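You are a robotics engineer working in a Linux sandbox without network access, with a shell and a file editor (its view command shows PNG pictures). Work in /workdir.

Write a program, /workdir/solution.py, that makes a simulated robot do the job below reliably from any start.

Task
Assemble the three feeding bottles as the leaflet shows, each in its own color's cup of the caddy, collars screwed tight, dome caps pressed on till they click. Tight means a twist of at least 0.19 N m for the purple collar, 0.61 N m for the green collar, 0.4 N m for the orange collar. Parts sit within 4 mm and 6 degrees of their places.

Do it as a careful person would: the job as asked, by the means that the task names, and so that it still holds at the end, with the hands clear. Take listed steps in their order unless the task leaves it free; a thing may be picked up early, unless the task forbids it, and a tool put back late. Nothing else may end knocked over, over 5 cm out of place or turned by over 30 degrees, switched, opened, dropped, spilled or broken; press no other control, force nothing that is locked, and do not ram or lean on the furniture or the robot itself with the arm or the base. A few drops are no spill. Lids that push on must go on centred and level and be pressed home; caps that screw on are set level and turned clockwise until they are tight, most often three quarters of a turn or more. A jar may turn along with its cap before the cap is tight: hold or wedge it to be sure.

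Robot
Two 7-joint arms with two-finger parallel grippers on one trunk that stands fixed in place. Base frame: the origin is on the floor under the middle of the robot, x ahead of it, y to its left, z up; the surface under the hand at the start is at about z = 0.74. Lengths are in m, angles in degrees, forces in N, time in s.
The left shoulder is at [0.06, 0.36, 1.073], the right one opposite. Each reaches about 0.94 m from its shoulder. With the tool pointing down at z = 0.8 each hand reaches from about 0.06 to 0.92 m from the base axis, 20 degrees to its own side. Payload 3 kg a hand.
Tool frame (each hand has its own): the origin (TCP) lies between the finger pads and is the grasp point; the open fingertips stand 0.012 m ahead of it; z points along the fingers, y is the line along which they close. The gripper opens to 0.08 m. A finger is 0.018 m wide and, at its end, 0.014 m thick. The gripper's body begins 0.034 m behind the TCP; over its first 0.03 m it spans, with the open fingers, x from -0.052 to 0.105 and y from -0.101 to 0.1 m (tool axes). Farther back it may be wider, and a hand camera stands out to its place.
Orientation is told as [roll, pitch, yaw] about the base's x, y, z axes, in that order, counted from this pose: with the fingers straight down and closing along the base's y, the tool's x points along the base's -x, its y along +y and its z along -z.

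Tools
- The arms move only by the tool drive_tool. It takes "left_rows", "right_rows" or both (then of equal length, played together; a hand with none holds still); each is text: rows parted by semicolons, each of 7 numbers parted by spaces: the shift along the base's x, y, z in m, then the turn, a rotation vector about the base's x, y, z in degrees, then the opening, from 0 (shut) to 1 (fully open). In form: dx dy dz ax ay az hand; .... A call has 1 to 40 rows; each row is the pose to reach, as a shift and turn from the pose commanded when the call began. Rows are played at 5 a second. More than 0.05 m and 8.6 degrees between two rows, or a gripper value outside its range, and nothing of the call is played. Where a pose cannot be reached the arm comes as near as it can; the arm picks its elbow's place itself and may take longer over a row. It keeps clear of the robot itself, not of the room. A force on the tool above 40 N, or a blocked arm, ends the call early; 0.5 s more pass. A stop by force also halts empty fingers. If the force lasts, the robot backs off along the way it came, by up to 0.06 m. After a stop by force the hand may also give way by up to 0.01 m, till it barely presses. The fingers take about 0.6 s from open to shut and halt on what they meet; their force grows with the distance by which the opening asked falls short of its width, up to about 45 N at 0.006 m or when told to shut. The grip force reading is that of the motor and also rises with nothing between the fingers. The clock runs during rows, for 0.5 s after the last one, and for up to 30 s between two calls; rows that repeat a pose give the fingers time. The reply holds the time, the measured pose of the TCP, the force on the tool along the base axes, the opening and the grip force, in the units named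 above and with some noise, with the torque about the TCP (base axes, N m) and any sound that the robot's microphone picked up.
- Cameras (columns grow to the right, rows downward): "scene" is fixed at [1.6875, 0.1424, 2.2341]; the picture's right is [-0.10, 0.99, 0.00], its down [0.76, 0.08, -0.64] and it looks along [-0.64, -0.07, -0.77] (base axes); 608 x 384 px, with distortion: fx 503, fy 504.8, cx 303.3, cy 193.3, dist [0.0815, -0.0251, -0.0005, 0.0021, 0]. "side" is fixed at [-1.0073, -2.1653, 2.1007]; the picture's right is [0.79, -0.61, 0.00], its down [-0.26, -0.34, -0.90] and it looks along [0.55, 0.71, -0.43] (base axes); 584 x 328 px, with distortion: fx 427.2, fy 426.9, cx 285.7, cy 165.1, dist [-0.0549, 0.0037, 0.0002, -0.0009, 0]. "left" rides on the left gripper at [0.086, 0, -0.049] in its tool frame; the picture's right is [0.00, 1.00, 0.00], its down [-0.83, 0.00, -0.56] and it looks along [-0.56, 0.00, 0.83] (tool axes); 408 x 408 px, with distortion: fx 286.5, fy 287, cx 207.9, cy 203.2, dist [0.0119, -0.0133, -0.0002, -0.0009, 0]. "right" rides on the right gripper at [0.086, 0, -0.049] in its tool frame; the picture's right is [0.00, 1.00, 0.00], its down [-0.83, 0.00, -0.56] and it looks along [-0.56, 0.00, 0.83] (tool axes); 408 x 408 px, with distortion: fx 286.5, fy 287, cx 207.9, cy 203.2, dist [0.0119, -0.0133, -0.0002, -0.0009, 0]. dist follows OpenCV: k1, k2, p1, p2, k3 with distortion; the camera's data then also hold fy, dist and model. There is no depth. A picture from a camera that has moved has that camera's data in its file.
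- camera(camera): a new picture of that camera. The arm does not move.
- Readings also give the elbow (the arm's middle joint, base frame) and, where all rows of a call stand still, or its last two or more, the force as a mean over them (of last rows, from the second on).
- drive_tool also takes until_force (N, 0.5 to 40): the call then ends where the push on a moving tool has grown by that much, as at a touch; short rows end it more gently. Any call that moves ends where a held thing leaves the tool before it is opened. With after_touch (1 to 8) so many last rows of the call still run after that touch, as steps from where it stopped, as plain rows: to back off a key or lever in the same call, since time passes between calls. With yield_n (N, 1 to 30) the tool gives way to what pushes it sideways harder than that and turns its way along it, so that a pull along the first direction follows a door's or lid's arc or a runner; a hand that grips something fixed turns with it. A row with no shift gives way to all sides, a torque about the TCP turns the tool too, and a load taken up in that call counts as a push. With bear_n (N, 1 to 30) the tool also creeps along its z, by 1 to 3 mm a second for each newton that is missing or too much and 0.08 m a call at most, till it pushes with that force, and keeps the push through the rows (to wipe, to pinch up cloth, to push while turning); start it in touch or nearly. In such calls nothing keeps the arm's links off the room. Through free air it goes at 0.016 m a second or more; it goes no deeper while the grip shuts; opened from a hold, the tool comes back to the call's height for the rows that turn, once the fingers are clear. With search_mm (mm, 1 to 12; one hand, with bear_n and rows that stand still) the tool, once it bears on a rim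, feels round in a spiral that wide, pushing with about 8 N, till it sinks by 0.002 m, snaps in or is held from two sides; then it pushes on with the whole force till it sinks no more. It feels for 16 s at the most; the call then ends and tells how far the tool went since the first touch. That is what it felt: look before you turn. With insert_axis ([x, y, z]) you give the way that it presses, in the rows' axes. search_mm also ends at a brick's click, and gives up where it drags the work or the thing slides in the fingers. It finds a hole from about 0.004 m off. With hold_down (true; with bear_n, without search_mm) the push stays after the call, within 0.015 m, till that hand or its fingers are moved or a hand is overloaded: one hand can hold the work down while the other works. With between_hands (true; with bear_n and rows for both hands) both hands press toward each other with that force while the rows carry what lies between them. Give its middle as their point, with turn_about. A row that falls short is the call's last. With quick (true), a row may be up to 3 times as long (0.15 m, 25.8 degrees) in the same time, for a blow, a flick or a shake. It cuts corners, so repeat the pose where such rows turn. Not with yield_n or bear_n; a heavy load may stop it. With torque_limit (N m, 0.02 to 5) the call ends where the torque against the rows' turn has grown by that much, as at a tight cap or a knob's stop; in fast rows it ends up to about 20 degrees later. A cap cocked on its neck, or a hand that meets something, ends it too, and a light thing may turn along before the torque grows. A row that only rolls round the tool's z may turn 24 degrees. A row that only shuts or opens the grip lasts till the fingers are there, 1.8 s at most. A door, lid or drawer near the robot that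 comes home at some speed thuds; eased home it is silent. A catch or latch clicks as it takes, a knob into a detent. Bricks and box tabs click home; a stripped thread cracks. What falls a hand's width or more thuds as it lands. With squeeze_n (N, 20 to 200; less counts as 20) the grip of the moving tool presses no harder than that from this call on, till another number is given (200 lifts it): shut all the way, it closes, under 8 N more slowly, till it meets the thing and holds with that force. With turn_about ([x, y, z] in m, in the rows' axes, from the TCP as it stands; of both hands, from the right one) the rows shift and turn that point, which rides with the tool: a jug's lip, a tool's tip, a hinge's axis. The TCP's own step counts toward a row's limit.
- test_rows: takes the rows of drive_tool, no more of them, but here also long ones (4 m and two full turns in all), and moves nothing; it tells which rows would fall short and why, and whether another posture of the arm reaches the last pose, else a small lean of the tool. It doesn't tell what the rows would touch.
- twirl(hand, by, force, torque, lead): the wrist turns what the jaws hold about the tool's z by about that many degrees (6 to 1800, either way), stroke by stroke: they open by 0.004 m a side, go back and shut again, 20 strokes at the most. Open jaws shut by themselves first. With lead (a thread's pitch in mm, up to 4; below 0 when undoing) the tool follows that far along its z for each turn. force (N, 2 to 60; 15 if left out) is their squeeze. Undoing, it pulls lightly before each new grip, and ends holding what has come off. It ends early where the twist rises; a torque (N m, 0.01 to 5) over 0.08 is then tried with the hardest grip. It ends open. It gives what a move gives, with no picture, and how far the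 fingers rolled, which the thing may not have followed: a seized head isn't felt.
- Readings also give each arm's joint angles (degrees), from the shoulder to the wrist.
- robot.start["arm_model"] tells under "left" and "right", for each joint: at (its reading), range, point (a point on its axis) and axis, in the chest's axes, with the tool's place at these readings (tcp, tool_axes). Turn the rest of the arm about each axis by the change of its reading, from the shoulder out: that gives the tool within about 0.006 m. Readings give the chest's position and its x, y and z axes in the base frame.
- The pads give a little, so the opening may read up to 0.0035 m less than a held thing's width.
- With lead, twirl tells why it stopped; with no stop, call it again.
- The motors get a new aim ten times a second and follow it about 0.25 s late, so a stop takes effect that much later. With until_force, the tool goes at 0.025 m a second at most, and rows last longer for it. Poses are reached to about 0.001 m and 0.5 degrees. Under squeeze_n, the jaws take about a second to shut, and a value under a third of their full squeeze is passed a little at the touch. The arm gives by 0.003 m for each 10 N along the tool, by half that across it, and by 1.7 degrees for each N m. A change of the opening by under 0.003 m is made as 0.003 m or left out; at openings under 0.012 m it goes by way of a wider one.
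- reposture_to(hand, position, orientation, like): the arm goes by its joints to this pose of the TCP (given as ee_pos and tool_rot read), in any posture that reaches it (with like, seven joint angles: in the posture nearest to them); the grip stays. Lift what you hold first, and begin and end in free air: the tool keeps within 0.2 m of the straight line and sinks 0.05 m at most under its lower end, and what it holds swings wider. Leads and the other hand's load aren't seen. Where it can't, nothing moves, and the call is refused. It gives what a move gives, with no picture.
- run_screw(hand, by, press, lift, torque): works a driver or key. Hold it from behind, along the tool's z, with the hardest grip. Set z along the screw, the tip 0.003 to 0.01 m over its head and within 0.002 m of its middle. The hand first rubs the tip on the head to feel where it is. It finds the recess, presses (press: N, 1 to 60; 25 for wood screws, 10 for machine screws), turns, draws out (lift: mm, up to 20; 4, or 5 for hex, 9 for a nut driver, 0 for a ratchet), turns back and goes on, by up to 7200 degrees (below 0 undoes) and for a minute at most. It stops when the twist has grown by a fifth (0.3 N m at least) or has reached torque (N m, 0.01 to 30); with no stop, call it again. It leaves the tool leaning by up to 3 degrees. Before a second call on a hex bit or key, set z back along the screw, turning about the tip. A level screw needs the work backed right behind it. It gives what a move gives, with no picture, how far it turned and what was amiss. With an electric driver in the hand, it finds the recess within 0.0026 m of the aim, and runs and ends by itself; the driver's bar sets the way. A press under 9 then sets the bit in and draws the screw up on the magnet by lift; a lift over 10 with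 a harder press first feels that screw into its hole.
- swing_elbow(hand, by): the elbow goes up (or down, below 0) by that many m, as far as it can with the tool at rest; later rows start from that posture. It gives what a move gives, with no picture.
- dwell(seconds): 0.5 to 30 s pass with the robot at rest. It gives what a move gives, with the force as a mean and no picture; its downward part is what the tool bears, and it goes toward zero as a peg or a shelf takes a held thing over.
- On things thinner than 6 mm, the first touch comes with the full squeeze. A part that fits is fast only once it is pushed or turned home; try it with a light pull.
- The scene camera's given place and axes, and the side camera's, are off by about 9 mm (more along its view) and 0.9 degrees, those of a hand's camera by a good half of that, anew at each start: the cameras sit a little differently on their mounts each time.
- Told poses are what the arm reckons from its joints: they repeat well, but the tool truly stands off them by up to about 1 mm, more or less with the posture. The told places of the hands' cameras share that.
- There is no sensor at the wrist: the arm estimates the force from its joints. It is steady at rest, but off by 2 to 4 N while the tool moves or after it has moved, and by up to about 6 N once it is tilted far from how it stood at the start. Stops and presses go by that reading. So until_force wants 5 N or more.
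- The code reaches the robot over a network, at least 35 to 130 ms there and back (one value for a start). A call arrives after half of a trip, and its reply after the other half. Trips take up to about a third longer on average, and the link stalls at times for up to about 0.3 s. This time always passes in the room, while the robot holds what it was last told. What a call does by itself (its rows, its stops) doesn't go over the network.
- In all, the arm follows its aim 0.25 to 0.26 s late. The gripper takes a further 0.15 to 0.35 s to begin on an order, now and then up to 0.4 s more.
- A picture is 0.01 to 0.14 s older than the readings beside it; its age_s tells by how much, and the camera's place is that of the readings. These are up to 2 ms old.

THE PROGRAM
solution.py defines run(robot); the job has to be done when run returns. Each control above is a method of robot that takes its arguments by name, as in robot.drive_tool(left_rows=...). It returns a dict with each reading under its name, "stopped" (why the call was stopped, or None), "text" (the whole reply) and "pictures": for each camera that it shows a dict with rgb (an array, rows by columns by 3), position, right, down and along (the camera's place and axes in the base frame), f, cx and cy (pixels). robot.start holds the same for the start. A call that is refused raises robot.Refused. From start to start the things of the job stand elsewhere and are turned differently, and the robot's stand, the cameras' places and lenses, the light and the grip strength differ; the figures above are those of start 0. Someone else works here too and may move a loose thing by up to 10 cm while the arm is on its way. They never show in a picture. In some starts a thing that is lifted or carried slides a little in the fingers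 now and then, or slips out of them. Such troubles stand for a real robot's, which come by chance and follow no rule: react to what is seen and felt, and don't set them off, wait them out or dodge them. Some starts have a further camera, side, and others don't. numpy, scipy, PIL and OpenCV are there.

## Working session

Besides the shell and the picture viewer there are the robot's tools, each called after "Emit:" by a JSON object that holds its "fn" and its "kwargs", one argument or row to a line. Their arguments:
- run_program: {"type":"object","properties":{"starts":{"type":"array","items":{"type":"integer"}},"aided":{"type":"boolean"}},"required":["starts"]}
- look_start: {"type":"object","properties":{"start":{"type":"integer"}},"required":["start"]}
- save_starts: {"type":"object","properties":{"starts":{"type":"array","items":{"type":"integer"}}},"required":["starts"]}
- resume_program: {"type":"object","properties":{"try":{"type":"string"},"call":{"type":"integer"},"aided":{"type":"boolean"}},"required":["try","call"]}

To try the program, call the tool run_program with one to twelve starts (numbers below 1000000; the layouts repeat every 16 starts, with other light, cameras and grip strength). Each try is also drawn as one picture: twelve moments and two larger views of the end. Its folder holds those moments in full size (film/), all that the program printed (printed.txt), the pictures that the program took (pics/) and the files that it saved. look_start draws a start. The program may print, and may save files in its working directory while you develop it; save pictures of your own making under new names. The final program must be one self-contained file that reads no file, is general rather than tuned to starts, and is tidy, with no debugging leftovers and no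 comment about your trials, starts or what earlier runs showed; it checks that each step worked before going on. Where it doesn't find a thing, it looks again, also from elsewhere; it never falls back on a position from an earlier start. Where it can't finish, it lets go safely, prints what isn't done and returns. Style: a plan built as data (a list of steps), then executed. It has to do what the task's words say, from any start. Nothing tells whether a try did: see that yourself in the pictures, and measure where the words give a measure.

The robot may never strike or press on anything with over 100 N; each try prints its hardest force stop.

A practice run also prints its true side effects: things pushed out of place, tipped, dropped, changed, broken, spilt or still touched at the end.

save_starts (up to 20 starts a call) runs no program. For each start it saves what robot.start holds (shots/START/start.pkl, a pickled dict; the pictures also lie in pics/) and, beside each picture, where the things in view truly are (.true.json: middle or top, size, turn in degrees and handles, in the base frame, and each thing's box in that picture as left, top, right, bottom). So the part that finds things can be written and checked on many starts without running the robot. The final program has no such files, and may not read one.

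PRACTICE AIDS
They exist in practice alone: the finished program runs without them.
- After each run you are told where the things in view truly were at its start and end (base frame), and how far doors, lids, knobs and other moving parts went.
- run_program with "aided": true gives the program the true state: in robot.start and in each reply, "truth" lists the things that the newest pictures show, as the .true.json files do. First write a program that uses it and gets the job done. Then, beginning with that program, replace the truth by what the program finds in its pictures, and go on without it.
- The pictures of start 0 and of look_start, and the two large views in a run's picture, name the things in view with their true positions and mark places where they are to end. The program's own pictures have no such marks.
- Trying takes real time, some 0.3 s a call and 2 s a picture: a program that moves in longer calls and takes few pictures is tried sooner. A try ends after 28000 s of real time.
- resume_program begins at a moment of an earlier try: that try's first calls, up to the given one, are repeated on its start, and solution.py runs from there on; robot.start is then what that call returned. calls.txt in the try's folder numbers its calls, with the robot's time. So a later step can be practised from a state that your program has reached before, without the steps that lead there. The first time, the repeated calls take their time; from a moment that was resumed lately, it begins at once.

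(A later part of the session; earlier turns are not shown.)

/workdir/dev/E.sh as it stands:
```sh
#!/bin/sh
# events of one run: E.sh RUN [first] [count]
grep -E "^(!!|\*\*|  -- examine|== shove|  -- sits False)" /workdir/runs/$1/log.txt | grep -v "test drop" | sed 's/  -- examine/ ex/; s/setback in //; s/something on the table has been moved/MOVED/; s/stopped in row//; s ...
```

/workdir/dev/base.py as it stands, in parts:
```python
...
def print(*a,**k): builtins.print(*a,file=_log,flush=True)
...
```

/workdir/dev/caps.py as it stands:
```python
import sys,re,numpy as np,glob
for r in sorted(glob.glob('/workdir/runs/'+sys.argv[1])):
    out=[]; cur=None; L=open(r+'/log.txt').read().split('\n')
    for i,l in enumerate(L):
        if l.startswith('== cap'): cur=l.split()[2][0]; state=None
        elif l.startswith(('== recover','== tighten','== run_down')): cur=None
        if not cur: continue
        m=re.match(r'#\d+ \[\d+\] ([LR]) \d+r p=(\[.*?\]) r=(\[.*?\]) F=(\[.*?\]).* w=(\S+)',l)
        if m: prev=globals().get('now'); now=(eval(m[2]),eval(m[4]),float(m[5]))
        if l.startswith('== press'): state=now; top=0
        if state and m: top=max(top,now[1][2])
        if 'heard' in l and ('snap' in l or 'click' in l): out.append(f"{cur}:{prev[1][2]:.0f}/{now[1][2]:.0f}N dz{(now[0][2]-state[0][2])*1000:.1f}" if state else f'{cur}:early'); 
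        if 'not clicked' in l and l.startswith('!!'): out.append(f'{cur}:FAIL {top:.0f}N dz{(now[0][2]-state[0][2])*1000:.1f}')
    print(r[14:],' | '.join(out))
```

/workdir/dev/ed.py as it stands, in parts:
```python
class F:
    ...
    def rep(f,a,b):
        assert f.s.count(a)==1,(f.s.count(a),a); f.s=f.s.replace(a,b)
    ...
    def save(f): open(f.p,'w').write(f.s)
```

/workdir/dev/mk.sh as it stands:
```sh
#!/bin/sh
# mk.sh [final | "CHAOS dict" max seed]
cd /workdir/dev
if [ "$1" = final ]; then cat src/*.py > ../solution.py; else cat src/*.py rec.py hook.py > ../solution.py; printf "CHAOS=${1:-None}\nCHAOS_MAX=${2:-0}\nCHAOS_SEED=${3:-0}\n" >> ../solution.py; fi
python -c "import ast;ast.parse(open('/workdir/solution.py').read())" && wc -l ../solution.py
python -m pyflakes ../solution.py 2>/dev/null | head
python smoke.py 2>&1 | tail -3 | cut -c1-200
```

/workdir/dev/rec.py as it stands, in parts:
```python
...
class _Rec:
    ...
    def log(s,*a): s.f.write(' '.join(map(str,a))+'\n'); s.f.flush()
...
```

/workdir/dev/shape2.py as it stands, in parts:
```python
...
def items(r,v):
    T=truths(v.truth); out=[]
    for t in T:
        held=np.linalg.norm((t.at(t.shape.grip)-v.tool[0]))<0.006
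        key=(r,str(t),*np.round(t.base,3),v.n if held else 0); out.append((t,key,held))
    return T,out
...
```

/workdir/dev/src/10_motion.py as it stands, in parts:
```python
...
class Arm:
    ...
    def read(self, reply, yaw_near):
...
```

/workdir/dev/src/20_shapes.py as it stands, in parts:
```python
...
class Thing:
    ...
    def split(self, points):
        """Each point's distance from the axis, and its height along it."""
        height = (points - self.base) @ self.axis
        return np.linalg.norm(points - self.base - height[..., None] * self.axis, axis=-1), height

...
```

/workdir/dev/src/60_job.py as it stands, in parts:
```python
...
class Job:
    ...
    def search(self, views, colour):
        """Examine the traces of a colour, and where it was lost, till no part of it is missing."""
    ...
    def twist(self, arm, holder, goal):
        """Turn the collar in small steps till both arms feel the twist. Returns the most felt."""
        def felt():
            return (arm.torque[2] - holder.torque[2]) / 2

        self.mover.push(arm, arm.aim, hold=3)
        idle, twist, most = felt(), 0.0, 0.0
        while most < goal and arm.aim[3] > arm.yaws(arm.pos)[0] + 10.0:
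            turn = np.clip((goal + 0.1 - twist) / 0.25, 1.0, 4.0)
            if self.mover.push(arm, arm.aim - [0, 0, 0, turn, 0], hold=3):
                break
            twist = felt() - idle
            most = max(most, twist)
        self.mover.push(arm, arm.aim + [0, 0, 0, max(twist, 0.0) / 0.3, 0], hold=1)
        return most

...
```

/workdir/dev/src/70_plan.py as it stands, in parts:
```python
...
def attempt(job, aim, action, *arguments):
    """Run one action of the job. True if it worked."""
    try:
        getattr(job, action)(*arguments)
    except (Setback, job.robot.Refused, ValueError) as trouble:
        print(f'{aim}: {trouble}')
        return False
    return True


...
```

Emit:
{"fn": "run_program", "kwargs": {
  "starts": [224,225,226,227,228,229,230,231,232,233,242,243],
  "aided": true
}}

```text
start 224: the program ran to its end; ended at 963 s after 620 calls; force stops 0; side effects: none; picture: runs/044_start224/film.png
truly, at the start (base frame, m): bottle caddy middle [0.682, -0.078, 0.758], turned -102.0 degrees; purple feeding bottle middle [0.669, 0.267, 0.793], turned 149.0 degrees; bottle nipple middle [0.441, -0.01, 0.762], turned -59.0 degrees; green feeding bottle middle [0.532, -0.329, 0.793], turned 37.0 degrees; bottle nipple middle [0.529, 0.16, 0.762], turned 173.0 degrees; orange feeding bottle middle [0.631, 0.386, 0.793], turned 165.0 degrees; bottle nipple middle [0.474, -0.155, 0.762], turned -87.0 degrees; purple collar middle [0.863, -0.267, 0.752], turned -164.0 degrees; purple dome cap middle [0.605, 0.172, 0.76], turned -12.0 degrees; green collar middle [0.708, 0.176, 0.752], turned -33.0 degrees; green dome cap middle [0.664, -0.326, 0.76], turned 128.0 degrees; orange collar middle [0.389,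 -0.326, 0.752], turned -81.0 degrees; orange dome cap middle [0.567, -0.058, 0.76], turned 15.0 degrees
truly, at the end (base frame, m): bottle caddy middle [0.683, -0.079, 0.758], turned -102.0 degrees; purple feeding bottle middle [0.699, 0.005, 0.802], turned -96.0 degrees; green feeding bottle middle [0.684, -0.08, 0.802], turned -167.0 degrees; orange feeding bottle middle [0.666, -0.162, 0.802], turned -108.0 degrees; bottle nipple middle [0.685, -0.08, 0.872], turned 49.0 degrees; purple collar middle [0.699, 0.005, 0.856], turned 89.0 degrees; purple dome cap middle [0.699, 0.005, 0.882], turned -20.0 degrees; green collar middle [0.684, -0.08, 0.856], turned -153.0 degrees; green dome cap middle [0.684, -0.08, 0.882], turned 149.0 degrees; orange collar middle [0.666, -0.162, 0.856], turned -143.0 degrees; orange dome cap middle [0.666, -0.162, 0.882], turned 29.0 degrees
Done. (0 setbacks)

start 225: the program ran to its end; ended at 988 s after 636 calls; force stops 0; side effects: none; picture: runs/044_start225/film.png
truly, at the start (base frame, m): bottle caddy middle [0.713, 0.005, 0.758], turned -101.0 degrees; purple feeding bottle middle [0.601, 0.236, 0.793], turned -83.0 degrees; bottle nipple middle [0.44, -0.191, 0.762], turned -79.0 degrees; green feeding bottle middle [0.677, -0.269, 0.793], turned -176.0 degrees; bottle nipple middle [0.556, -0.012, 0.762], turned 144.0 degrees; orange feeding bottle middle [0.737, 0.198, 0.793], turned -93.0 degrees; bottle nipple middle [0.629, -0.177, 0.762], turned 44.0 degrees; purple collar middle [0.53, -0.211, 0.752], turned -79.0 degrees; purple dome cap middle [0.442, 0.124, 0.76], turned 144.0 degrees; green collar middle [0.498, 0.229, 0.752], turned -3.0 degrees; green dome cap middle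 [0.726, -0.179, 0.76], turned -27.0 degrees; orange collar middle [0.764, -0.329, 0.752], turned -59.0 degrees; orange dome cap middle [0.6, 0.088, 0.76], turned -15.0 degrees; leaflet middle [0.902, 0.075, 0.873], turned -88.0 degrees
truly, at the end (base frame, m): bottle caddy middle [0.713, 0.005, 0.758], turned -101.0 degrees; purple feeding bottle middle [0.729, 0.087, 0.802], turned -2.0 degrees; bottle nipple middle [0.697, -0.079, 0.872], turned 7.0 degrees; green feeding bottle middle [0.714, 0.003, 0.802], turned -71.0 degrees; bottle nipple middle [0.729, 0.087, 0.872], turned -111.0 degrees; orange feeding bottle middle [0.697, -0.079, 0.802], turned -38.0 degrees; bottle nipple middle [0.714, 0.003, 0.872], turned 140.0 degrees; purple collar middle [0.729, 0.087, 0.856], turned -171.0 degrees; purple dome cap middle [0.729, 0.087, 0.882], turned 153.0 degrees; green collar middle [0.714, 0.003, 0.856], turned -145.0 degrees; green dome cap middle [0.714, 0.003, 0.882], turned -63.0 degrees; orange collar middle [0.697, -0.079, 0.856], turned -127.0 degrees; orange dome cap middle [0.697, -0.079, 0.882], turned -32.0 degrees
Done. (0 setbacks)

start 226: the program ran to its end; ended at 1327 s after 804 calls; force stops 0; side effects: none; picture: runs/044_start226/film.png
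truly, at the start (base frame, m): bottle caddy middle [0.853, 0.124, 0.758], turned 93.0 degrees; purple feeding bottle middle [0.673, -0.052, 0.793], turned 84.0 degrees; bottle nipple middle [0.801, -0.319, 0.762], turned 15.0 degrees; green feeding bottle middle [0.846, -0.233, 0.793], turned 133.0 degrees; bottle nipple middle [0.718, 0.056, 0.762], turned -118.0 degrees; orange feeding bottle middle [0.584, 0.135, 0.793], turned -172.0 degrees; bottle nipple middle [0.726, -0.386, 0.762], turned -61.0 degrees; purple collar middle [0.501, 0.006, 0.752], turned 0.0 degrees; purple dome cap middle [0.805, 0.385, 0.76], turned 148.0 degrees; green collar middle [0.675, 0.335, 0.752], turned 29.0 degrees; green dome cap middle [0.651, -0.185, 0.76], turned 160.0 degrees; orange collar middle [0.719, -0.295, 0.752], turned -51.0 degrees; orange dome cap middle [0.668, 0.152, 0.76], turned 96.0 degrees
truly, at the end (base frame, m): bottle caddy middle [0.81, 0.13, 0.758], turned 75.0 degrees; purple feeding bottle middle [0.787, 0.048, 0.802], turned -125.0 degrees; bottle nipple middle [0.831, 0.213, 0.872], turned 162.0 degrees; green feeding bottle middle [0.809, 0.13, 0.802], turned -23.0 degrees; bottle nipple middle [0.786, 0.049, 0.872], turned 19.0 degrees; orange feeding bottle middle [0.831, 0.212, 0.802], turned 6.0 degrees; bottle nipple middle [0.81, 0.13, 0.872], turned 169.0 degrees; purple collar middle [0.787, 0.048, 0.856], turned -103.0 degrees; purple dome cap middle [0.787, 0.048, 0.882], turned 123.0 degrees; green collar middle [0.809, 0.13, 0.856], turned -115.0 degrees; green dome cap middle [0.809, 0.13, 0.882], turned 159.0 degrees; orange collar middle [0.831, 0.212, 0.856], turned -59.0 degrees; orange dome cap middle [0.831, 0.212, 0.882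], turned 124.0 degrees
Done. (1 setbacks)

start 227: the program ran to its end; ended at 1103 s after 691 calls; force stops 0; side effects: none; picture: runs/044_start227/film.png
truly, at the start (base frame, m): bottle caddy middle [0.681, -0.172, 0.758], turned -84.0 degrees; purple feeding bottle middle [0.744, 0.092, 0.793], turned -164.0 degrees; bottle nipple middle [0.718, -0.362, 0.762], turned 42.0 degrees; green feeding bottle middle [0.686, -0.515, 0.793], turned -111.0 degrees; bottle nipple middle [0.538, -0.016, 0.762], turned 2.0 degrees; orange feeding bottle middle [0.843, 0.145, 0.793], turned -161.0 degrees; bottle nipple middle [0.546, -0.268, 0.762], turned 157.0 degrees; purple collar middle [0.453, -0.533, 0.752], turned 51.0 degrees; purple dome cap middle [0.504, -0.095, 0.76], turned 162.0 degrees; green collar middle [0.561, 0.112, 0.752], turned -116.0 degrees; green dome cap middle [0.414, -0.114, 0.76], turned -127.0 degrees; orange collar middle [0.842, -0.485, 0.752], turned -44.0 degrees; orange dome cap middle [0.456, -0.255, 0.76], turned -61.0 degrees; leaflet middle [0.915, -0.16, 0.873], turned -91.0 degrees
truly, at the end (base frame, m): bottle caddy middle [0.679, -0.172, 0.758], turned -84.0 degrees; purple feeding bottle middle [0.67, -0.089, 0.802], turned -50.0 degrees; bottle nipple middle [0.69, -0.256, 0.872], turned -98.0 degrees; green feeding bottle middle [0.68, -0.172, 0.802], turned 81.0 degrees; bottle nipple middle [0.669, -0.089, 0.872], turned 119.0 degrees; orange feeding bottle middle [0.689, -0.256, 0.802], turned -76.0 degrees; bottle nipple middle [0.681, -0.171, 0.872], turned -27.0 degrees; purple collar middle [0.67, -0.089, 0.856], turned 19.0 degrees; purple dome cap middle [0.67, -0.089, 0.882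], turned 158.0 degrees; green collar middle [0.68, -0.172, 0.856], turned 157.0 degrees; green dome cap middle [0.68, -0.172, 0.882], turned -127.0 degrees; orange collar middle [0.689, -0.256, 0.856], turned -146.0 degrees; orange dome cap middle [0.689, -0.256, 0.882], turned -46.0 degrees
Done. (1 setbacks)

start 228: the program ran to its end; ended at 1023 s after 635 calls; force stops 0; side effects: none; picture: runs/044_start228/film.png
truly, at the start (base frame, m): bottle caddy middle [0.466, 0.156, 0.758], turned 134.0 degrees; purple feeding bottle middle [0.608, -0.04, 0.793], turned 103.0 degrees; bottle nipple middle [0.558, -0.269, 0.762], turned -179.0 degrees; green feeding bottle middle [0.85, -0.298, 0.793], turned 36.0 degrees; bottle nipple middle [0.649, 0.194, 0.762], turned -34.0 degrees; orange feeding bottle middle [0.774, 0.34, 0.793], turned 39.0 degrees; bottle nipple middle [0.602, -0.118, 0.762], turned 71.0 degrees; purple collar middle [0.436, -0.244, 0.752], turned -71.0 degrees; purple dome cap middle [0.615, 0.344, 0.76], turned 145.0 degrees; green collar middle [0.409, 0.337, 0.752], turned -49.0 degrees; green dome cap middle [0.659, -0.229, 0.76], turned 65.0 degrees; orange collar middle [0.693, -0.416, 0.752], turned 52.0 degrees; orange dome cap middle [0.343, -0.106, 0.76], turned -172.0 degrees; leaflet middle [0.895, 0.047, 0.873], turned -88.0 degrees
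truly, at the end (base frame, m): bottle caddy middle [0.467, 0.155, 0.758], turned 134.0 degrees; purple feeding bottle middle [0.527, 0.094, 0.802], turned 144.0 degrees; bottle nipple middle [0.409, 0.215, 0.872], turned -54.0 degrees; green feeding bottle middle [0.466, 0.154, 0.802], turned 138.0 degrees; bottle nipple middle [0.527, 0.094, 0.872], turned -22.0 degrees; orange feeding bottle middle [0.409, 0.215, 0.802], turned 115.0 degrees; bottle nipple middle [0.466, 0.154, 0.872], turned 154.0 degrees; purple collar middle [0.527, 0.094, 0.856], turned 179.0 degrees; purple dome cap middle [0.527, 0.094, 0.882], turned 113.0 degrees; green collar middle [0.466, 0.154, 0.856], turned 168.0 degrees; green dome cap middle [0.466, 0.154, 0.882], turned 124.0 degrees; orange collar middle [0.409, 0.215, 0.856], turned 10.0 degrees; orange dome cap middle [0.409, 0.215, 0.882], turned -136.0 degrees
Done. (0 setbacks)

start 229: the program ran to its end; ended at 1011 s after 681 calls; force stops 0; side effects: none; picture: runs/044_start229/film.png
truly, at the start (base frame, m): bottle caddy middle [0.708, -0.162, 0.758], turned -86.0 degrees; purple feeding bottle middle [0.524, 0.257, 0.793], turned -48.0 degrees; bottle nipple middle [0.801, -0.292, 0.762], turned 97.0 degrees; green feeding bottle middle [0.585, -0.207, 0.793], turned -152.0 degrees; bottle nipple middle [0.599, -0.096, 0.762], turned 144.0 degrees; orange feeding bottle middle [0.689, 0.163, 0.793], turned 26.0 degrees; bottle nipple middle [0.48, 0.004, 0.762], turned -89.0 degrees; purple collar middle [0.454, -0.232, 0.752], turned 154.0 degrees; purple dome cap middle [0.708, 0.035, 0.76], turned 12.0 degrees; green collar middle [0.531, 0.164, 0.752], turned -91.0 degrees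; green dome cap middle [0.586, -0.465, 0.76], turned -78.0 degrees; orange collar middle [0.721, -0.437, 0.752], turned 162.0 degrees; orange dome cap middle [0.443, -0.118, 0.76], turned -2.0 degrees
truly, at the end (base frame, m): bottle caddy middle [0.709, -0.162, 0.758], turned -86.0 degrees; purple feeding bottle middle [0.701, -0.078, 0.802], turned 23.0 degrees; bottle nipple middle [0.713, -0.246, 0.872], turned -166.0 degrees; green feeding bottle middle [0.709, -0.161, 0.802], turned 4.0 degrees; bottle nipple middle [0.701, -0.078, 0.872], turned -116.0 degrees; orange feeding bottle middle [0.714, -0.247, 0.802], turned 95.0 degrees; bottle nipple middle [0.709, -0.161, 0.872], turned 60.0 degrees; purple collar middle [0.701, -0.078, 0.856], turned 70.0 degrees; purple dome cap middle [0.701, -0.078, 0.882], turned -6.0 degrees; green collar middle [0.709, -0.161, 0.856], turned -179.0 degrees; green dome cap middle [0.709, -0.161, 0.882], turned -41.0 degrees; orange collar middle [0.714, -0.247, 0.856], turned 107.0 degrees; orange dome cap middle [0.714, -0.247, 0.882], turned -35.0 degrees
Done. (1 setbacks)

start 230: the program ran to its end; ended at 894 s after 594 calls; force stops 0; side effects: none; picture: runs/044_start230/film.png
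truly, at the start (base frame, m): bottle caddy middle [0.39, -0.136, 0.758], turned 30.0 degrees; purple feeding bottle middle [0.578, 0.162, 0.793], turned 92.0 degrees; bottle nipple middle [0.591, -0.338, 0.762], turned 52.0 degrees; green feeding bottle middle [0.607, -0.184, 0.793], turned -173.0 degrees; bottle nipple middle [0.757, 0.001, 0.762], turned -34.0 degrees; orange feeding bottle middle [0.482, 0.202, 0.793], turned -40.0 degrees; bottle nipple middle [0.664, -0.499, 0.762], turned 157.0 degrees; purple collar middle [0.754, -0.086, 0.752], turned 139.0 degrees; purple dome cap middle [0.631, -0.027, 0.76], turned 137.0 degrees; green collar middle [0.511, 0.054, 0.752], turned 124.0 degrees; green dome cap middle [0.671, -0.28, 0.76], turned 25.0 degrees; orange collar middle [0.583, -0.451, 0.752], turned 60.0 degrees; orange dome cap middle [0.737, 0.142, 0.76], turned 98.0 degrees
truly, at the end (base frame, m): bottle caddy middle [0.39, -0.136, 0.758], turned 30.0 degrees; purple feeding bottle middle [0.315, -0.179, 0.802], turned -171.0 degrees; green feeding bottle middle [0.391, -0.137, 0.802], turned 5.0 degrees; orange feeding bottle middle [0.464, -0.093, 0.802], turned 164.0 degrees; purple collar middle [0.315, -0.179, 0.856], turned 61.0 degrees; purple dome cap middle [0.315, -0.179, 0.882], turned 142.0 degrees; green collar middle [0.391, -0.137, 0.856], turned -28.0 degrees; green dome cap middle [0.391, -0.137, 0.882], turned 51.0 degrees; orange collar middle [0.464, -0.093, 0.856], turned 109.0 degrees; orange dome cap middle [0.464, -0.093, 0.882], turned 88.0 degrees
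Done. (0 setbacks)

start 231: the program ran to its end; ended at 980 s after 648 calls; force stops 0; side effects: none; picture: runs/044_start231/film.png
truly, at the start (base frame, m): bottle caddy middle [0.715, -0.095, 0.758], turned -90.0 degrees; purple feeding bottle middle [0.624, 0.242, 0.793], turned -17.0 degrees; bottle nipple middle [0.694, -0.375, 0.762], turned 12.0 degrees; green feeding bottle middle [0.356, -0.265, 0.793], turned -13.0 degrees; bottle nipple middle [0.756, 0.252, 0.762], turned -42.0 degrees; orange feeding bottle middle [0.75, 0.134, 0.793], turned -179.0 degrees; bottle nipple middle [0.562, -0.345, 0.762], turned -59.0 degrees; purple collar middle [0.736, -0.295, 0.752], turned -91.0 degrees; purple dome cap middle [0.611, -0.197, 0.76], turned -48.0 degrees; green collar middle [0.615, 0.081, 0.752], turned 148.0 degrees; green dome cap middle [0.502, -0.123, 0.76], turned -23.0 degrees; orange collar middle [0.846, -0.354, 0.752], turned 112.0 degrees; orange dome cap middle [0.532, 0.169, 0.76], turned -102.0 degrees; leaflet middle [0.934, -0.022, 0.873], turned -93.0 degrees
truly, at the end (base frame, m): bottle caddy middle [0.715, -0.094, 0.758], turned -90.0 degrees; purple feeding bottle middle [0.715, -0.009, 0.802], turned 105.0 degrees; bottle nipple middle [0.717, -0.179, 0.872], turned 137.0 degrees; green feeding bottle middle [0.715, -0.096, 0.802], turned 143.0 degrees; bottle nipple middle [0.715, -0.009, 0.872], turned 77.0 degrees; orange feeding bottle middle [0.716, -0.179, 0.802], turned -109.0 degrees; bottle nipple middle [0.715, -0.096, 0.872], turned 123.0 degrees; purple collar middle [0.715, -0.009, 0.856], turned -108.0 degrees; purple dome cap middle [0.715, -0.009, 0.882], turned -37.0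 degrees; green collar middle [0.715, -0.096, 0.856], turned 33.0 degrees; green dome cap middle [0.715, -0.096, 0.882], turned -17.0 degrees; orange collar middle [0.716, -0.179, 0.856], turned 59.0 degrees; orange dome cap middle [0.716, -0.179, 0.882], turned -115.0 degrees
Done. (0 setbacks)

start 232: the program ran to its end; ended at 999 s after 652 calls; force stops 0; side effects: none; picture: runs/044_start232/film.png
truly, at the start (base frame, m): bottle caddy middle [0.723, -0.054, 0.758], turned 143.0 degrees; purple feeding bottle middle [0.463, -0.054, 0.793], turned 158.0 degrees; bottle nipple middle [0.743, -0.384, 0.762], turned -36.0 degrees; green feeding bottle middle [0.831, -0.237, 0.793], turned -76.0 degrees; bottle nipple middle [0.858, 0.205, 0.762], turned -142.0 degrees; orange feeding bottle middle [0.693, 0.185, 0.793], turned -133.0 degrees; bottle nipple middle [0.63, -0.276, 0.762], turned -67.0 degrees; purple collar middle [0.436, -0.322, 0.752], turned -142.0 degrees; purple dome cap middle [0.595, 0.324, 0.76], turned 128.0 degrees; green collar middle [0.534, 0.032, 0.752], turned -86.0 degrees; green dome cap middle [0.537, -0.296, 0.76], turned 6.0 degrees; orange collar middle [0.74, -0.288, 0.752], turned 14.0 degrees; orange dome cap middle [0.465, -0.169, 0.76], turned -145.0 degrees
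truly, at the end (base frame, m): bottle caddy middle [0.723, -0.054, 0.758], turned 143.0 degrees; purple feeding bottle middle [0.791, -0.105, 0.802], turned -79.0 degrees; bottle nipple middle [0.725, -0.055, 0.872], turned 16.0 degrees; green feeding bottle middle [0.724, -0.056, 0.802], turned -34.0 degrees; bottle nipple middle [0.655, -0.004, 0.872], turned -17.0 degrees; orange feeding bottle middle [0.655, -0.003, 0.802], turned -4.0 degrees; bottle nipple middle [0.79, -0.105, 0.872], turned 83.0 degrees; purple collar middle [0.791, -0.105, 0.856], turned 144.0 degrees; purple dome cap middle [0.791, -0.105, 0.882], turned 88.0 degrees; green collar middle [0.724, -0.056, 0.856], turned 132.0 degrees; green dome cap middle [0.724, -0.056, 0.882], turned 23.0 degrees; orange collar middle [0.655, -0.003, 0.856], turned -65.0 degrees; orange dome cap middle [0.655, -0.003, 0.882], turned -148.0 degrees
Done. (0 setbacks)

start 233: the program ran to its end; ended at 1071 s after 691 calls; force stops 1, the hardest at 40 N; side effects: none; picture: runs/044_start233/film.png
truly, at the start (base frame, m): bottle caddy middle [0.754, -0.004, 0.758], turned -100.0 degrees; purple feeding bottle middle [0.72, 0.215, 0.793], turned 5.0 degrees; bottle nipple middle [0.703, -0.374, 0.762], turned 93.0 degrees; green feeding bottle middle [0.621, -0.23, 0.793], turned 63.0 degrees; bottle nipple middle [0.621, 0.092, 0.762], turned 28.0 degrees; orange feeding bottle middle [0.361, 0.103, 0.793], turned -33.0 degrees; bottle nipple middle [0.639, -0.056, 0.762], turned 62.0 degrees; purple collar middle [0.499, -0.276, 0.752], turned -160.0 degrees; purple dome cap middle [0.46, 0.313, 0.76], turned -134.0 degrees; green collar middle [0.767, 0.311, 0.752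], turned 76.0 degrees; green dome cap middle [0.592, -0.371, 0.76], turned 57.0 degrees; orange collar middle [0.902, -0.317, 0.752], turned 3.0 degrees; orange dome cap middle [0.527, -0.122, 0.76], turned -93.0 degrees; leaflet middle [0.975, -0.019, 0.873], turned -90.0 degrees
truly, at the end (base frame, m): bottle caddy middle [0.754, -0.003, 0.758], turned -100.0 degrees; purple feeding bottle middle [0.769, 0.08, 0.802], turned 133.0 degrees; bottle nipple middle [0.74, -0.089, 0.872], turned -111.0 degrees; green feeding bottle middle [0.754, -0.003, 0.802], turned 161.0 degrees; bottle nipple middle [0.768, 0.08, 0.872], turned 169.0 degrees; orange feeding bottle middle [0.739, -0.089, 0.802], turned 72.0 degrees; bottle nipple middle [0.754, -0.003, 0.872], turned 154.0 degrees; purple collar middle [0.769, 0.08, 0.856], turned 126.0 degrees; purple dome cap middle [0.769, 0.08, 0.882], turned -149.0 degrees; green collar middle [0.754, -0.003, 0.856], turned -56.0 degrees; green dome cap middle [0.754, -0.003, 0.882], turned 85.0 degrees; orange collar middle [0.739, -0.089, 0.856], turned -73.0 degrees; orange dome cap middle [0.739, -0.089, 0.882], turned -99.0 degrees
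Done. (1 setbacks)

start 242: the program ran to its end; ended at 1334 s after 812 calls; force stops 0; side effects: none; picture: runs/044_start242/film.png
truly, at the start (base frame, m): bottle caddy middle [0.853, 0.124, 0.758], turned 93.0 degrees; purple feeding bottle middle [0.673, -0.052, 0.793], turned 84.0 degrees; bottle nipple middle [0.801, -0.319, 0.762], turned 15.0 degrees; green feeding bottle middle [0.846, -0.233, 0.793], turned 133.0 degrees; bottle nipple middle [0.718, 0.056, 0.762], turned -118.0 degrees; orange feeding bottle middle [0.584, 0.135, 0.793], turned -172.0 degrees; bottle nipple middle [0.726, -0.386, 0.762], turned -61.0 degrees; purple collar middle [0.501, 0.006, 0.752], turned 0.0 degrees; purple dome cap middle [0.805, 0.385, 0.76], turned 148.0 degrees; green collar middle [0.675, 0.335, 0.752], turned 29.0 degrees; green dome cap middle [0.651, -0.185, 0.76], turned 160.0 degrees; orange collar middle [0.719, -0.295, 0.752], turned -51.0 degrees; orange dome cap middle [0.668, 0.152, 0.76], turned 96.0 degrees
truly, at the end (base frame, m): bottle caddy middle [0.808, 0.13, 0.758], turned 75.0 degrees; purple feeding bottle middle [0.787, 0.048, 0.802], turned -123.0 degrees; bottle nipple middle [0.83, 0.214, 0.872], turned -126.0 degrees; green feeding bottle middle [0.807, 0.132, 0.802], turned -80.0 degrees; bottle nipple middle [0.786, 0.048, 0.872], turned 51.0 degrees; orange feeding bottle middle [0.829, 0.214, 0.802], turned 3.0 degrees; bottle nipple middle [0.808, 0.132, 0.872], turned 98.0 degrees; purple collar middle [0.787, 0.048, 0.856], turned -102.0 degrees; purple dome cap middle [0.787, 0.048, 0.882], turned 119.0 degrees; green collar middle [0.807, 0.132, 0.856], turned -35.0 degrees; green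 dome cap middle [0.807, 0.132, 0.882], turned 159.0 degrees; orange collar middle [0.829, 0.214, 0.856], turned -38.0 degrees; orange dome cap middle [0.829, 0.214, 0.882], turned 64.0 degrees
Done. (1 setbacks)

start 243: the program ran to its end; ended at 938 s after 621 calls; force stops 0; side effects: none; picture: runs/044_start243/film.png
truly, at the start (base frame, m): bottle caddy middle [0.681, -0.172, 0.758], turned -84.0 degrees; purple feeding bottle middle [0.744, 0.092, 0.793], turned -164.0 degrees; bottle nipple middle [0.718, -0.362, 0.762], turned 42.0 degrees; green feeding bottle middle [0.686, -0.515, 0.793], turned -111.0 degrees; bottle nipple middle [0.538, -0.016, 0.762], turned 2.0 degrees; orange feeding bottle middle [0.843, 0.145, 0.793], turned -161.0 degrees; bottle nipple middle [0.546, -0.268, 0.762], turned 157.0 degrees; purple collar middle [0.453, -0.533, 0.752], turned 51.0 degrees; purple dome cap middle [0.504, -0.095, 0.76], turned 162.0 degrees; green collar middle [0.561, 0.112, 0.752], turned -116.0 degrees; green dome cap middle [0.414, -0.114, 0.76], turned -127.0 degrees; orange collar middle [0.842, -0.485, 0.752], turned -44.0 degrees; orange dome cap middle [0.456, -0.255, 0.76], turned -61.0 degrees
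truly, at the end (base frame, m): bottle caddy middle [0.682, -0.172, 0.758], turned -84.0 degrees; purple feeding bottle middle [0.674, -0.087, 0.802], turned -163.0 degrees; green feeding bottle middle [0.681, -0.173, 0.802], turned -38.0 degrees; bottle nipple middle [0.674, -0.087, 0.872], turned 6.0 degrees; orange feeding bottle middle [0.691, -0.255, 0.802], turned -143.0 degrees; purple collar middle [0.674, -0.087, 0.856], turned -71.0 degrees; purple dome cap middle [0.674, -0.087, 0.882], turned 159.0 degrees; green collar middle [0.681, -0.173, 0.856], turned 65.0 degrees; green dome cap middle [0.681, -0.173, 0.882], turned -128.0 degrees; orange collar middle [0.691, -0.255, 0.856], turned -166.0 degrees; orange dome cap middle [0.691, -0.255, 0.882], turned -96.0 degrees
Done. (0 setbacks)
```

```bash
cd /workdir/dev; for s in 226 227 229 233 242; do echo "- $s"; ./E.sh 044_start$s 1 12 | sed -E 's/\[[-0-9. ]+\] ((purple|green|orange|nipple))/\1/; s/ err=.*//' | cut -c1-110; done; python caps.py '044_*' | grep FAIL; f=../runs/044_start233/log.txt; n=$(grep -n 'force on the tool' $f | grep -v touch | head -1 | cut -d: -f1); head -$((n+3)) $f | tail -12 | sed -E 's/ q=\[[^]]*\]//; s/ +/ /g' | cut -c1-200
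```

```text
- 226
!! put_on 7 (left hand): the held thing left the tool
 ex True orange nipple [ 0.691 -0.0084 0.74 ] lean=0.0 s=0.87
- 227
!! align_cameras MOVED
 ex True green green bottle [ 0.6455 -0.5854 0.74 ] lean=0.0 s=0.84
- 229
!! align_cameras MOVED
 ex True green green bottle [ 0.5355 -0.2766 0.74 ] lean=0.0 s=0.87
- 233
!! take MOVED
 ex True orange nipple [ 0.6755 -0.3129 0.74 ] lean=0.0 s=0.95
- 242
!! put_on 4 (left hand): the held thing left the tool
 ex True orange orange collar [ 0.6061 -0.0355 0.74 ] lean=0.0 s=0.96
#84 [129] R 8r p=[0.7553, -0.0047, 0.9795] r=[0.1, 0.1, 27.2] F=[-1.1, 0.3, -0.8] Tz=0.21 w=0.0429 
#85 [130] R 3r p=[0.7551, -0.0061, 0.9072] r=[0.1, 0.1, 27.1] F=[-0.4, -0.1, -0.4] Tz=0.14 w=0.0429 
#86 pic 18 right
 -- see_held green bottle [ 0.7541 -0.006 0.8055] lean=0.1 s=0.80 err=[-2.7 -1. 0.5] tilt=0 in tool [ 0.6 0.4 101.7] [-0. 0.]
 -- aim_point [ 0.7524 -0.004 0.749 ] green cup [ 0.7524 -0.004 0.749 ] lean=0.0 s=0.88 err=[-1.6 0. 0. ] tilt=0
#87 [132] R 2r p=[0.7529, -0.0037, 0.8833] r=[0.0, 0.1, 27.1] F=[-1.7, -0.1, 0.1] Tz=0.16 w=0.0429 
#88 [133] R 4r p=[0.753, -0.0037, 0.8833] r=[0.1, 0.1, 27.1] F=[-1.6, 0.0, 0.0] Tz=0.12 w=0.0429 
#89 [136] R 11r p=[0.7533, -0.0038, 0.8516] r=[0.0, 0.1, 27.2] F=[-0.3, 0.4, 0.4] Tz=0.04 w=0.0429 {'until_force': 6.0}
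 >> stopped in row 10 (right hand): the force on the tool passed its limit at 40 N (the readings are from after the stop); the commanded pose is now the measured one
#90 [137] R 4r p=[0.7534, -0.0038, 0.8517] r=[0.1, 0.1, 27.1] F=[0.0, 0.6, 0.2] Tz=-0.01 w=0.0468 
#91 [139] R 4r p=[0.7533, -0.0038, 0.8516] r=[0.1, 0.1, 27.1] F=[0.0, 0.6, 0.2] Tz=-0.01 w=0.0589 
#92 [140] R 2r p=[0.7536, -0.0034, 0.9156] r=[0.1, 0.1, 27.2] F=[-0.7, 0.1, -1.5] Tz=0.1 w=0.0589 
```

```bash
cd /workdir/dev; grep -ho "heard[^|]*" ../runs/04[234]_*/log.txt | sed -E 's/[0-9.]+/N/g' | sort | uniq -c | sort -rn | head; python - <<'E'
import glob,re,collections
D=collections.defaultdict(list)
for r in sorted(glob.glob('/workdir/runs/04[234]_*')):
    for l in open(r+'/log.txt'):
        if l.startswith('== tighten'): c=l.split()[2]
        if l.startswith('  -- twist'): D[c].append(float(l.split()[2]))
for c,v in D.items(): print(c,len(v),min(v),max(v))
E
f=../runs/044_start224/log.txt; n=$(grep -n '^  -- twist' $f | sed -n 2p | cut -d: -f1); head -$n $f | tail -9 | sed -E 's/ q=\[[^]]*\]//; s/ +/ /g' | cut -c1-120
```

```text
    108 heard: snap
     12 heard: thud 
purple 36 0.55 1.1
green 36 0.96 1.24
orange 36 0.75 1.33
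 -- see_held green bottle [0.5197 0.0508 0.9835] lean=0.2 s=0.75 err=[-0.1 1.8 0.5] tilt=0 in tool [ 0.6 1.1 116.7] [-0.
#397 [623] R 11r p=[0.48, -0.097, 1.0732] r=[0.0, -44.8, 75.4] F=[-0.4, 0.8, -1.0] Tz=-0.38 w=0.0802 
#398 [625] R 6r p=[0.4935, -0.0491, 1.0233] r=[-30.0, -89.6, 105.0] F=[0.2, 3.0, -1.0] Tz=-0.48 w=0.0802 
#399 [627] R 7r p=[0.5192, 0.0486, 1.0244] r=[-24.2, -89.6, 99.1] F=[-0.1, 4.6, -3.1] Tz=-0.59 w=0.0802 
#400 [629] R 4r p=[0.5193, 0.0485, 1.0241] r=[-19.6, -89.5, 94.5] F=[0.0, 4.4, -3.1] Tz=-0.56 w=0.0547 {'squeeze_n': 200
#401 [630] L 4r p=[0.5201, 0.0503, 1.0999] r=[-0.2, -0.3, -0.3] F=[-0.6, 0.2, -1.8] Tz=-0.02 w=0.0528 
#402 [632] L 4r p=[0.52, 0.0502, 1.0997] r=[-0.4, -0.2, -3.1] F=[-1.1, -0.1, -2.8] Tz=1.14 w=0.0528 
#403 [633] L 2r p=[0.5196, 0.0503, 1.0998] r=[-0.3, -0.2, -1.5] F=[-0.7, 1.3, -3.2] Tz=0.14 w=0.0528 
 -- twist 1.03
```

```bash
cd /workdir/dev; python - <<'E'
import glob,re,collections,numpy as np
R=[]
for r in sorted(glob.glob('/workdir/runs/04[234]_*')):
    L=open(r+'/log.txt').read().split('\n')
    for i,l in enumerate(L):
        if l.startswith('== tighten'): c=l.split()[2]
        if l.startswith('  -- twist'):
            j=i
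            while 'squeeze_n' not in L[j]: j-=1
            T=[(float(re.search(r'Tz=(\S+)',x)[1]),eval(re.search(r'r=(\[.*?\])',x)[1])[2]) for x in L[j+1:i] if 'Tz=' in x]
            R.append((c,T[-2][0]-T[0][0],T[-1][0]-T[0][0],T[0][1]-T[-2][1],len(T)-2,float(l.split()[2])))
for c in('purple','green','orange'):
    A=np.array([x[1:] for x in R if x[0]==c]); print(c,'peak',A[:,0].min().round(2),A[:,0].max().round(2),'residual',A[:,1].min().round(2),A[:,1].max().round(2),'turned',A[:,2].min().round(1),np.median(A[:,2]).round(1),A[:,2].max().round(1),'steps',A[:,3].max())
E
```

```text
purple peak 0.43 1.24 residual -0.12 0.31 turned 1.2 1.9 39.6 steps 18.0
green peak 0.7 1.22 residual -0.24 0.61 turned 2.1 8.0 59.3 steps 20.0
orange peak 0.57 1.26 residual -0.47 0.43 turned 1.7 3.0 40.8 steps 17.0
```

```bash
cd /workdir/dev; cat > e.py <<'E'
from ed import F
f=F('src/60_job.py')
f.rep("max(twist, 0.0) / 0.3, 0]","max(twist, 0.0) / 0.5, 0]")
f.save()
f=F('src/70_plan.py')
f.rep("except (Setback, job.robot.Refused, ValueError) as trouble:","except (Setback, job.robot.Refused, ValueError, LookupError) as trouble:")
f.save()
E
python e.py; ./mk.sh final; cp -r src src_045; grep -nE "open\(|pickle|truth|debug|TODO|start [0-9]|trial" ../solution.py; grep -n "#" ../solution.py | grep -v "# ----" | cut -c1-130 | head -30
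```

```text
2160 ../solution.py
looking round: smoke
looking round: smoke
Not done: everything.
1375:                        trial = self.fit_caddy(views, 0.025, 25.0, cup.colour)
1376:                        best = max(best, trial, key=lambda copies: copies[0].score)
36:WRIST_BACK, WRIST_ASIDE = 0.207, 0.088          # where the wrist is, from the TCP
37:WRIST_NEAREST, WRIST_REACH = 0.22, 0.712        # how far it may be from the shoulder
81:        self.load, self.origin = [], None     # what it holds, and where it took it
276:    sleeve: tuple = None      # the heights between which a clear part is coloured
277:    grip: float = 0.0         # where the fingers take it
278:    seat: float = 0.0         # its base above the table, once assembled
279:    give: float = 0.0         # the share of its width that it loses in a grip
280:    leans: tuple = ()         # how it may lie after a fall
327:    score: float = 0.0        # how well its outline last fitted, from 0 to 1
328:    pinch: np.ndarray = None  # the line along which fingers squeeze it
1082:THREAD_RISE = 0.006           # how much higher a collar lies before it is screwed down
1092:ASIDE = 0.05                  # how far the hand stands back for a slanting view
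1112:        self.done = set()         # the steps that hold, as (action, arguments...)
1113:        self.failed = []          # grasps that came to nothing
1114:        self.surprises = []       # points where a view has differed from what was known
1115:        self.strangers = []       # what may stand there, until everything is looked for anew
1116:        self.last_seen = {}       # where a part of each colour was last lost
1117:        self.empty = {colour: [] for colour in COLOURS}     # where one was looked for in vain
2101:    aim: str                  # what is true once the step is done
2102:    call: tuple               # the method of Job that does it, and its arguments
2103:    colour: str = None        # the bottle whose later steps build on it
```

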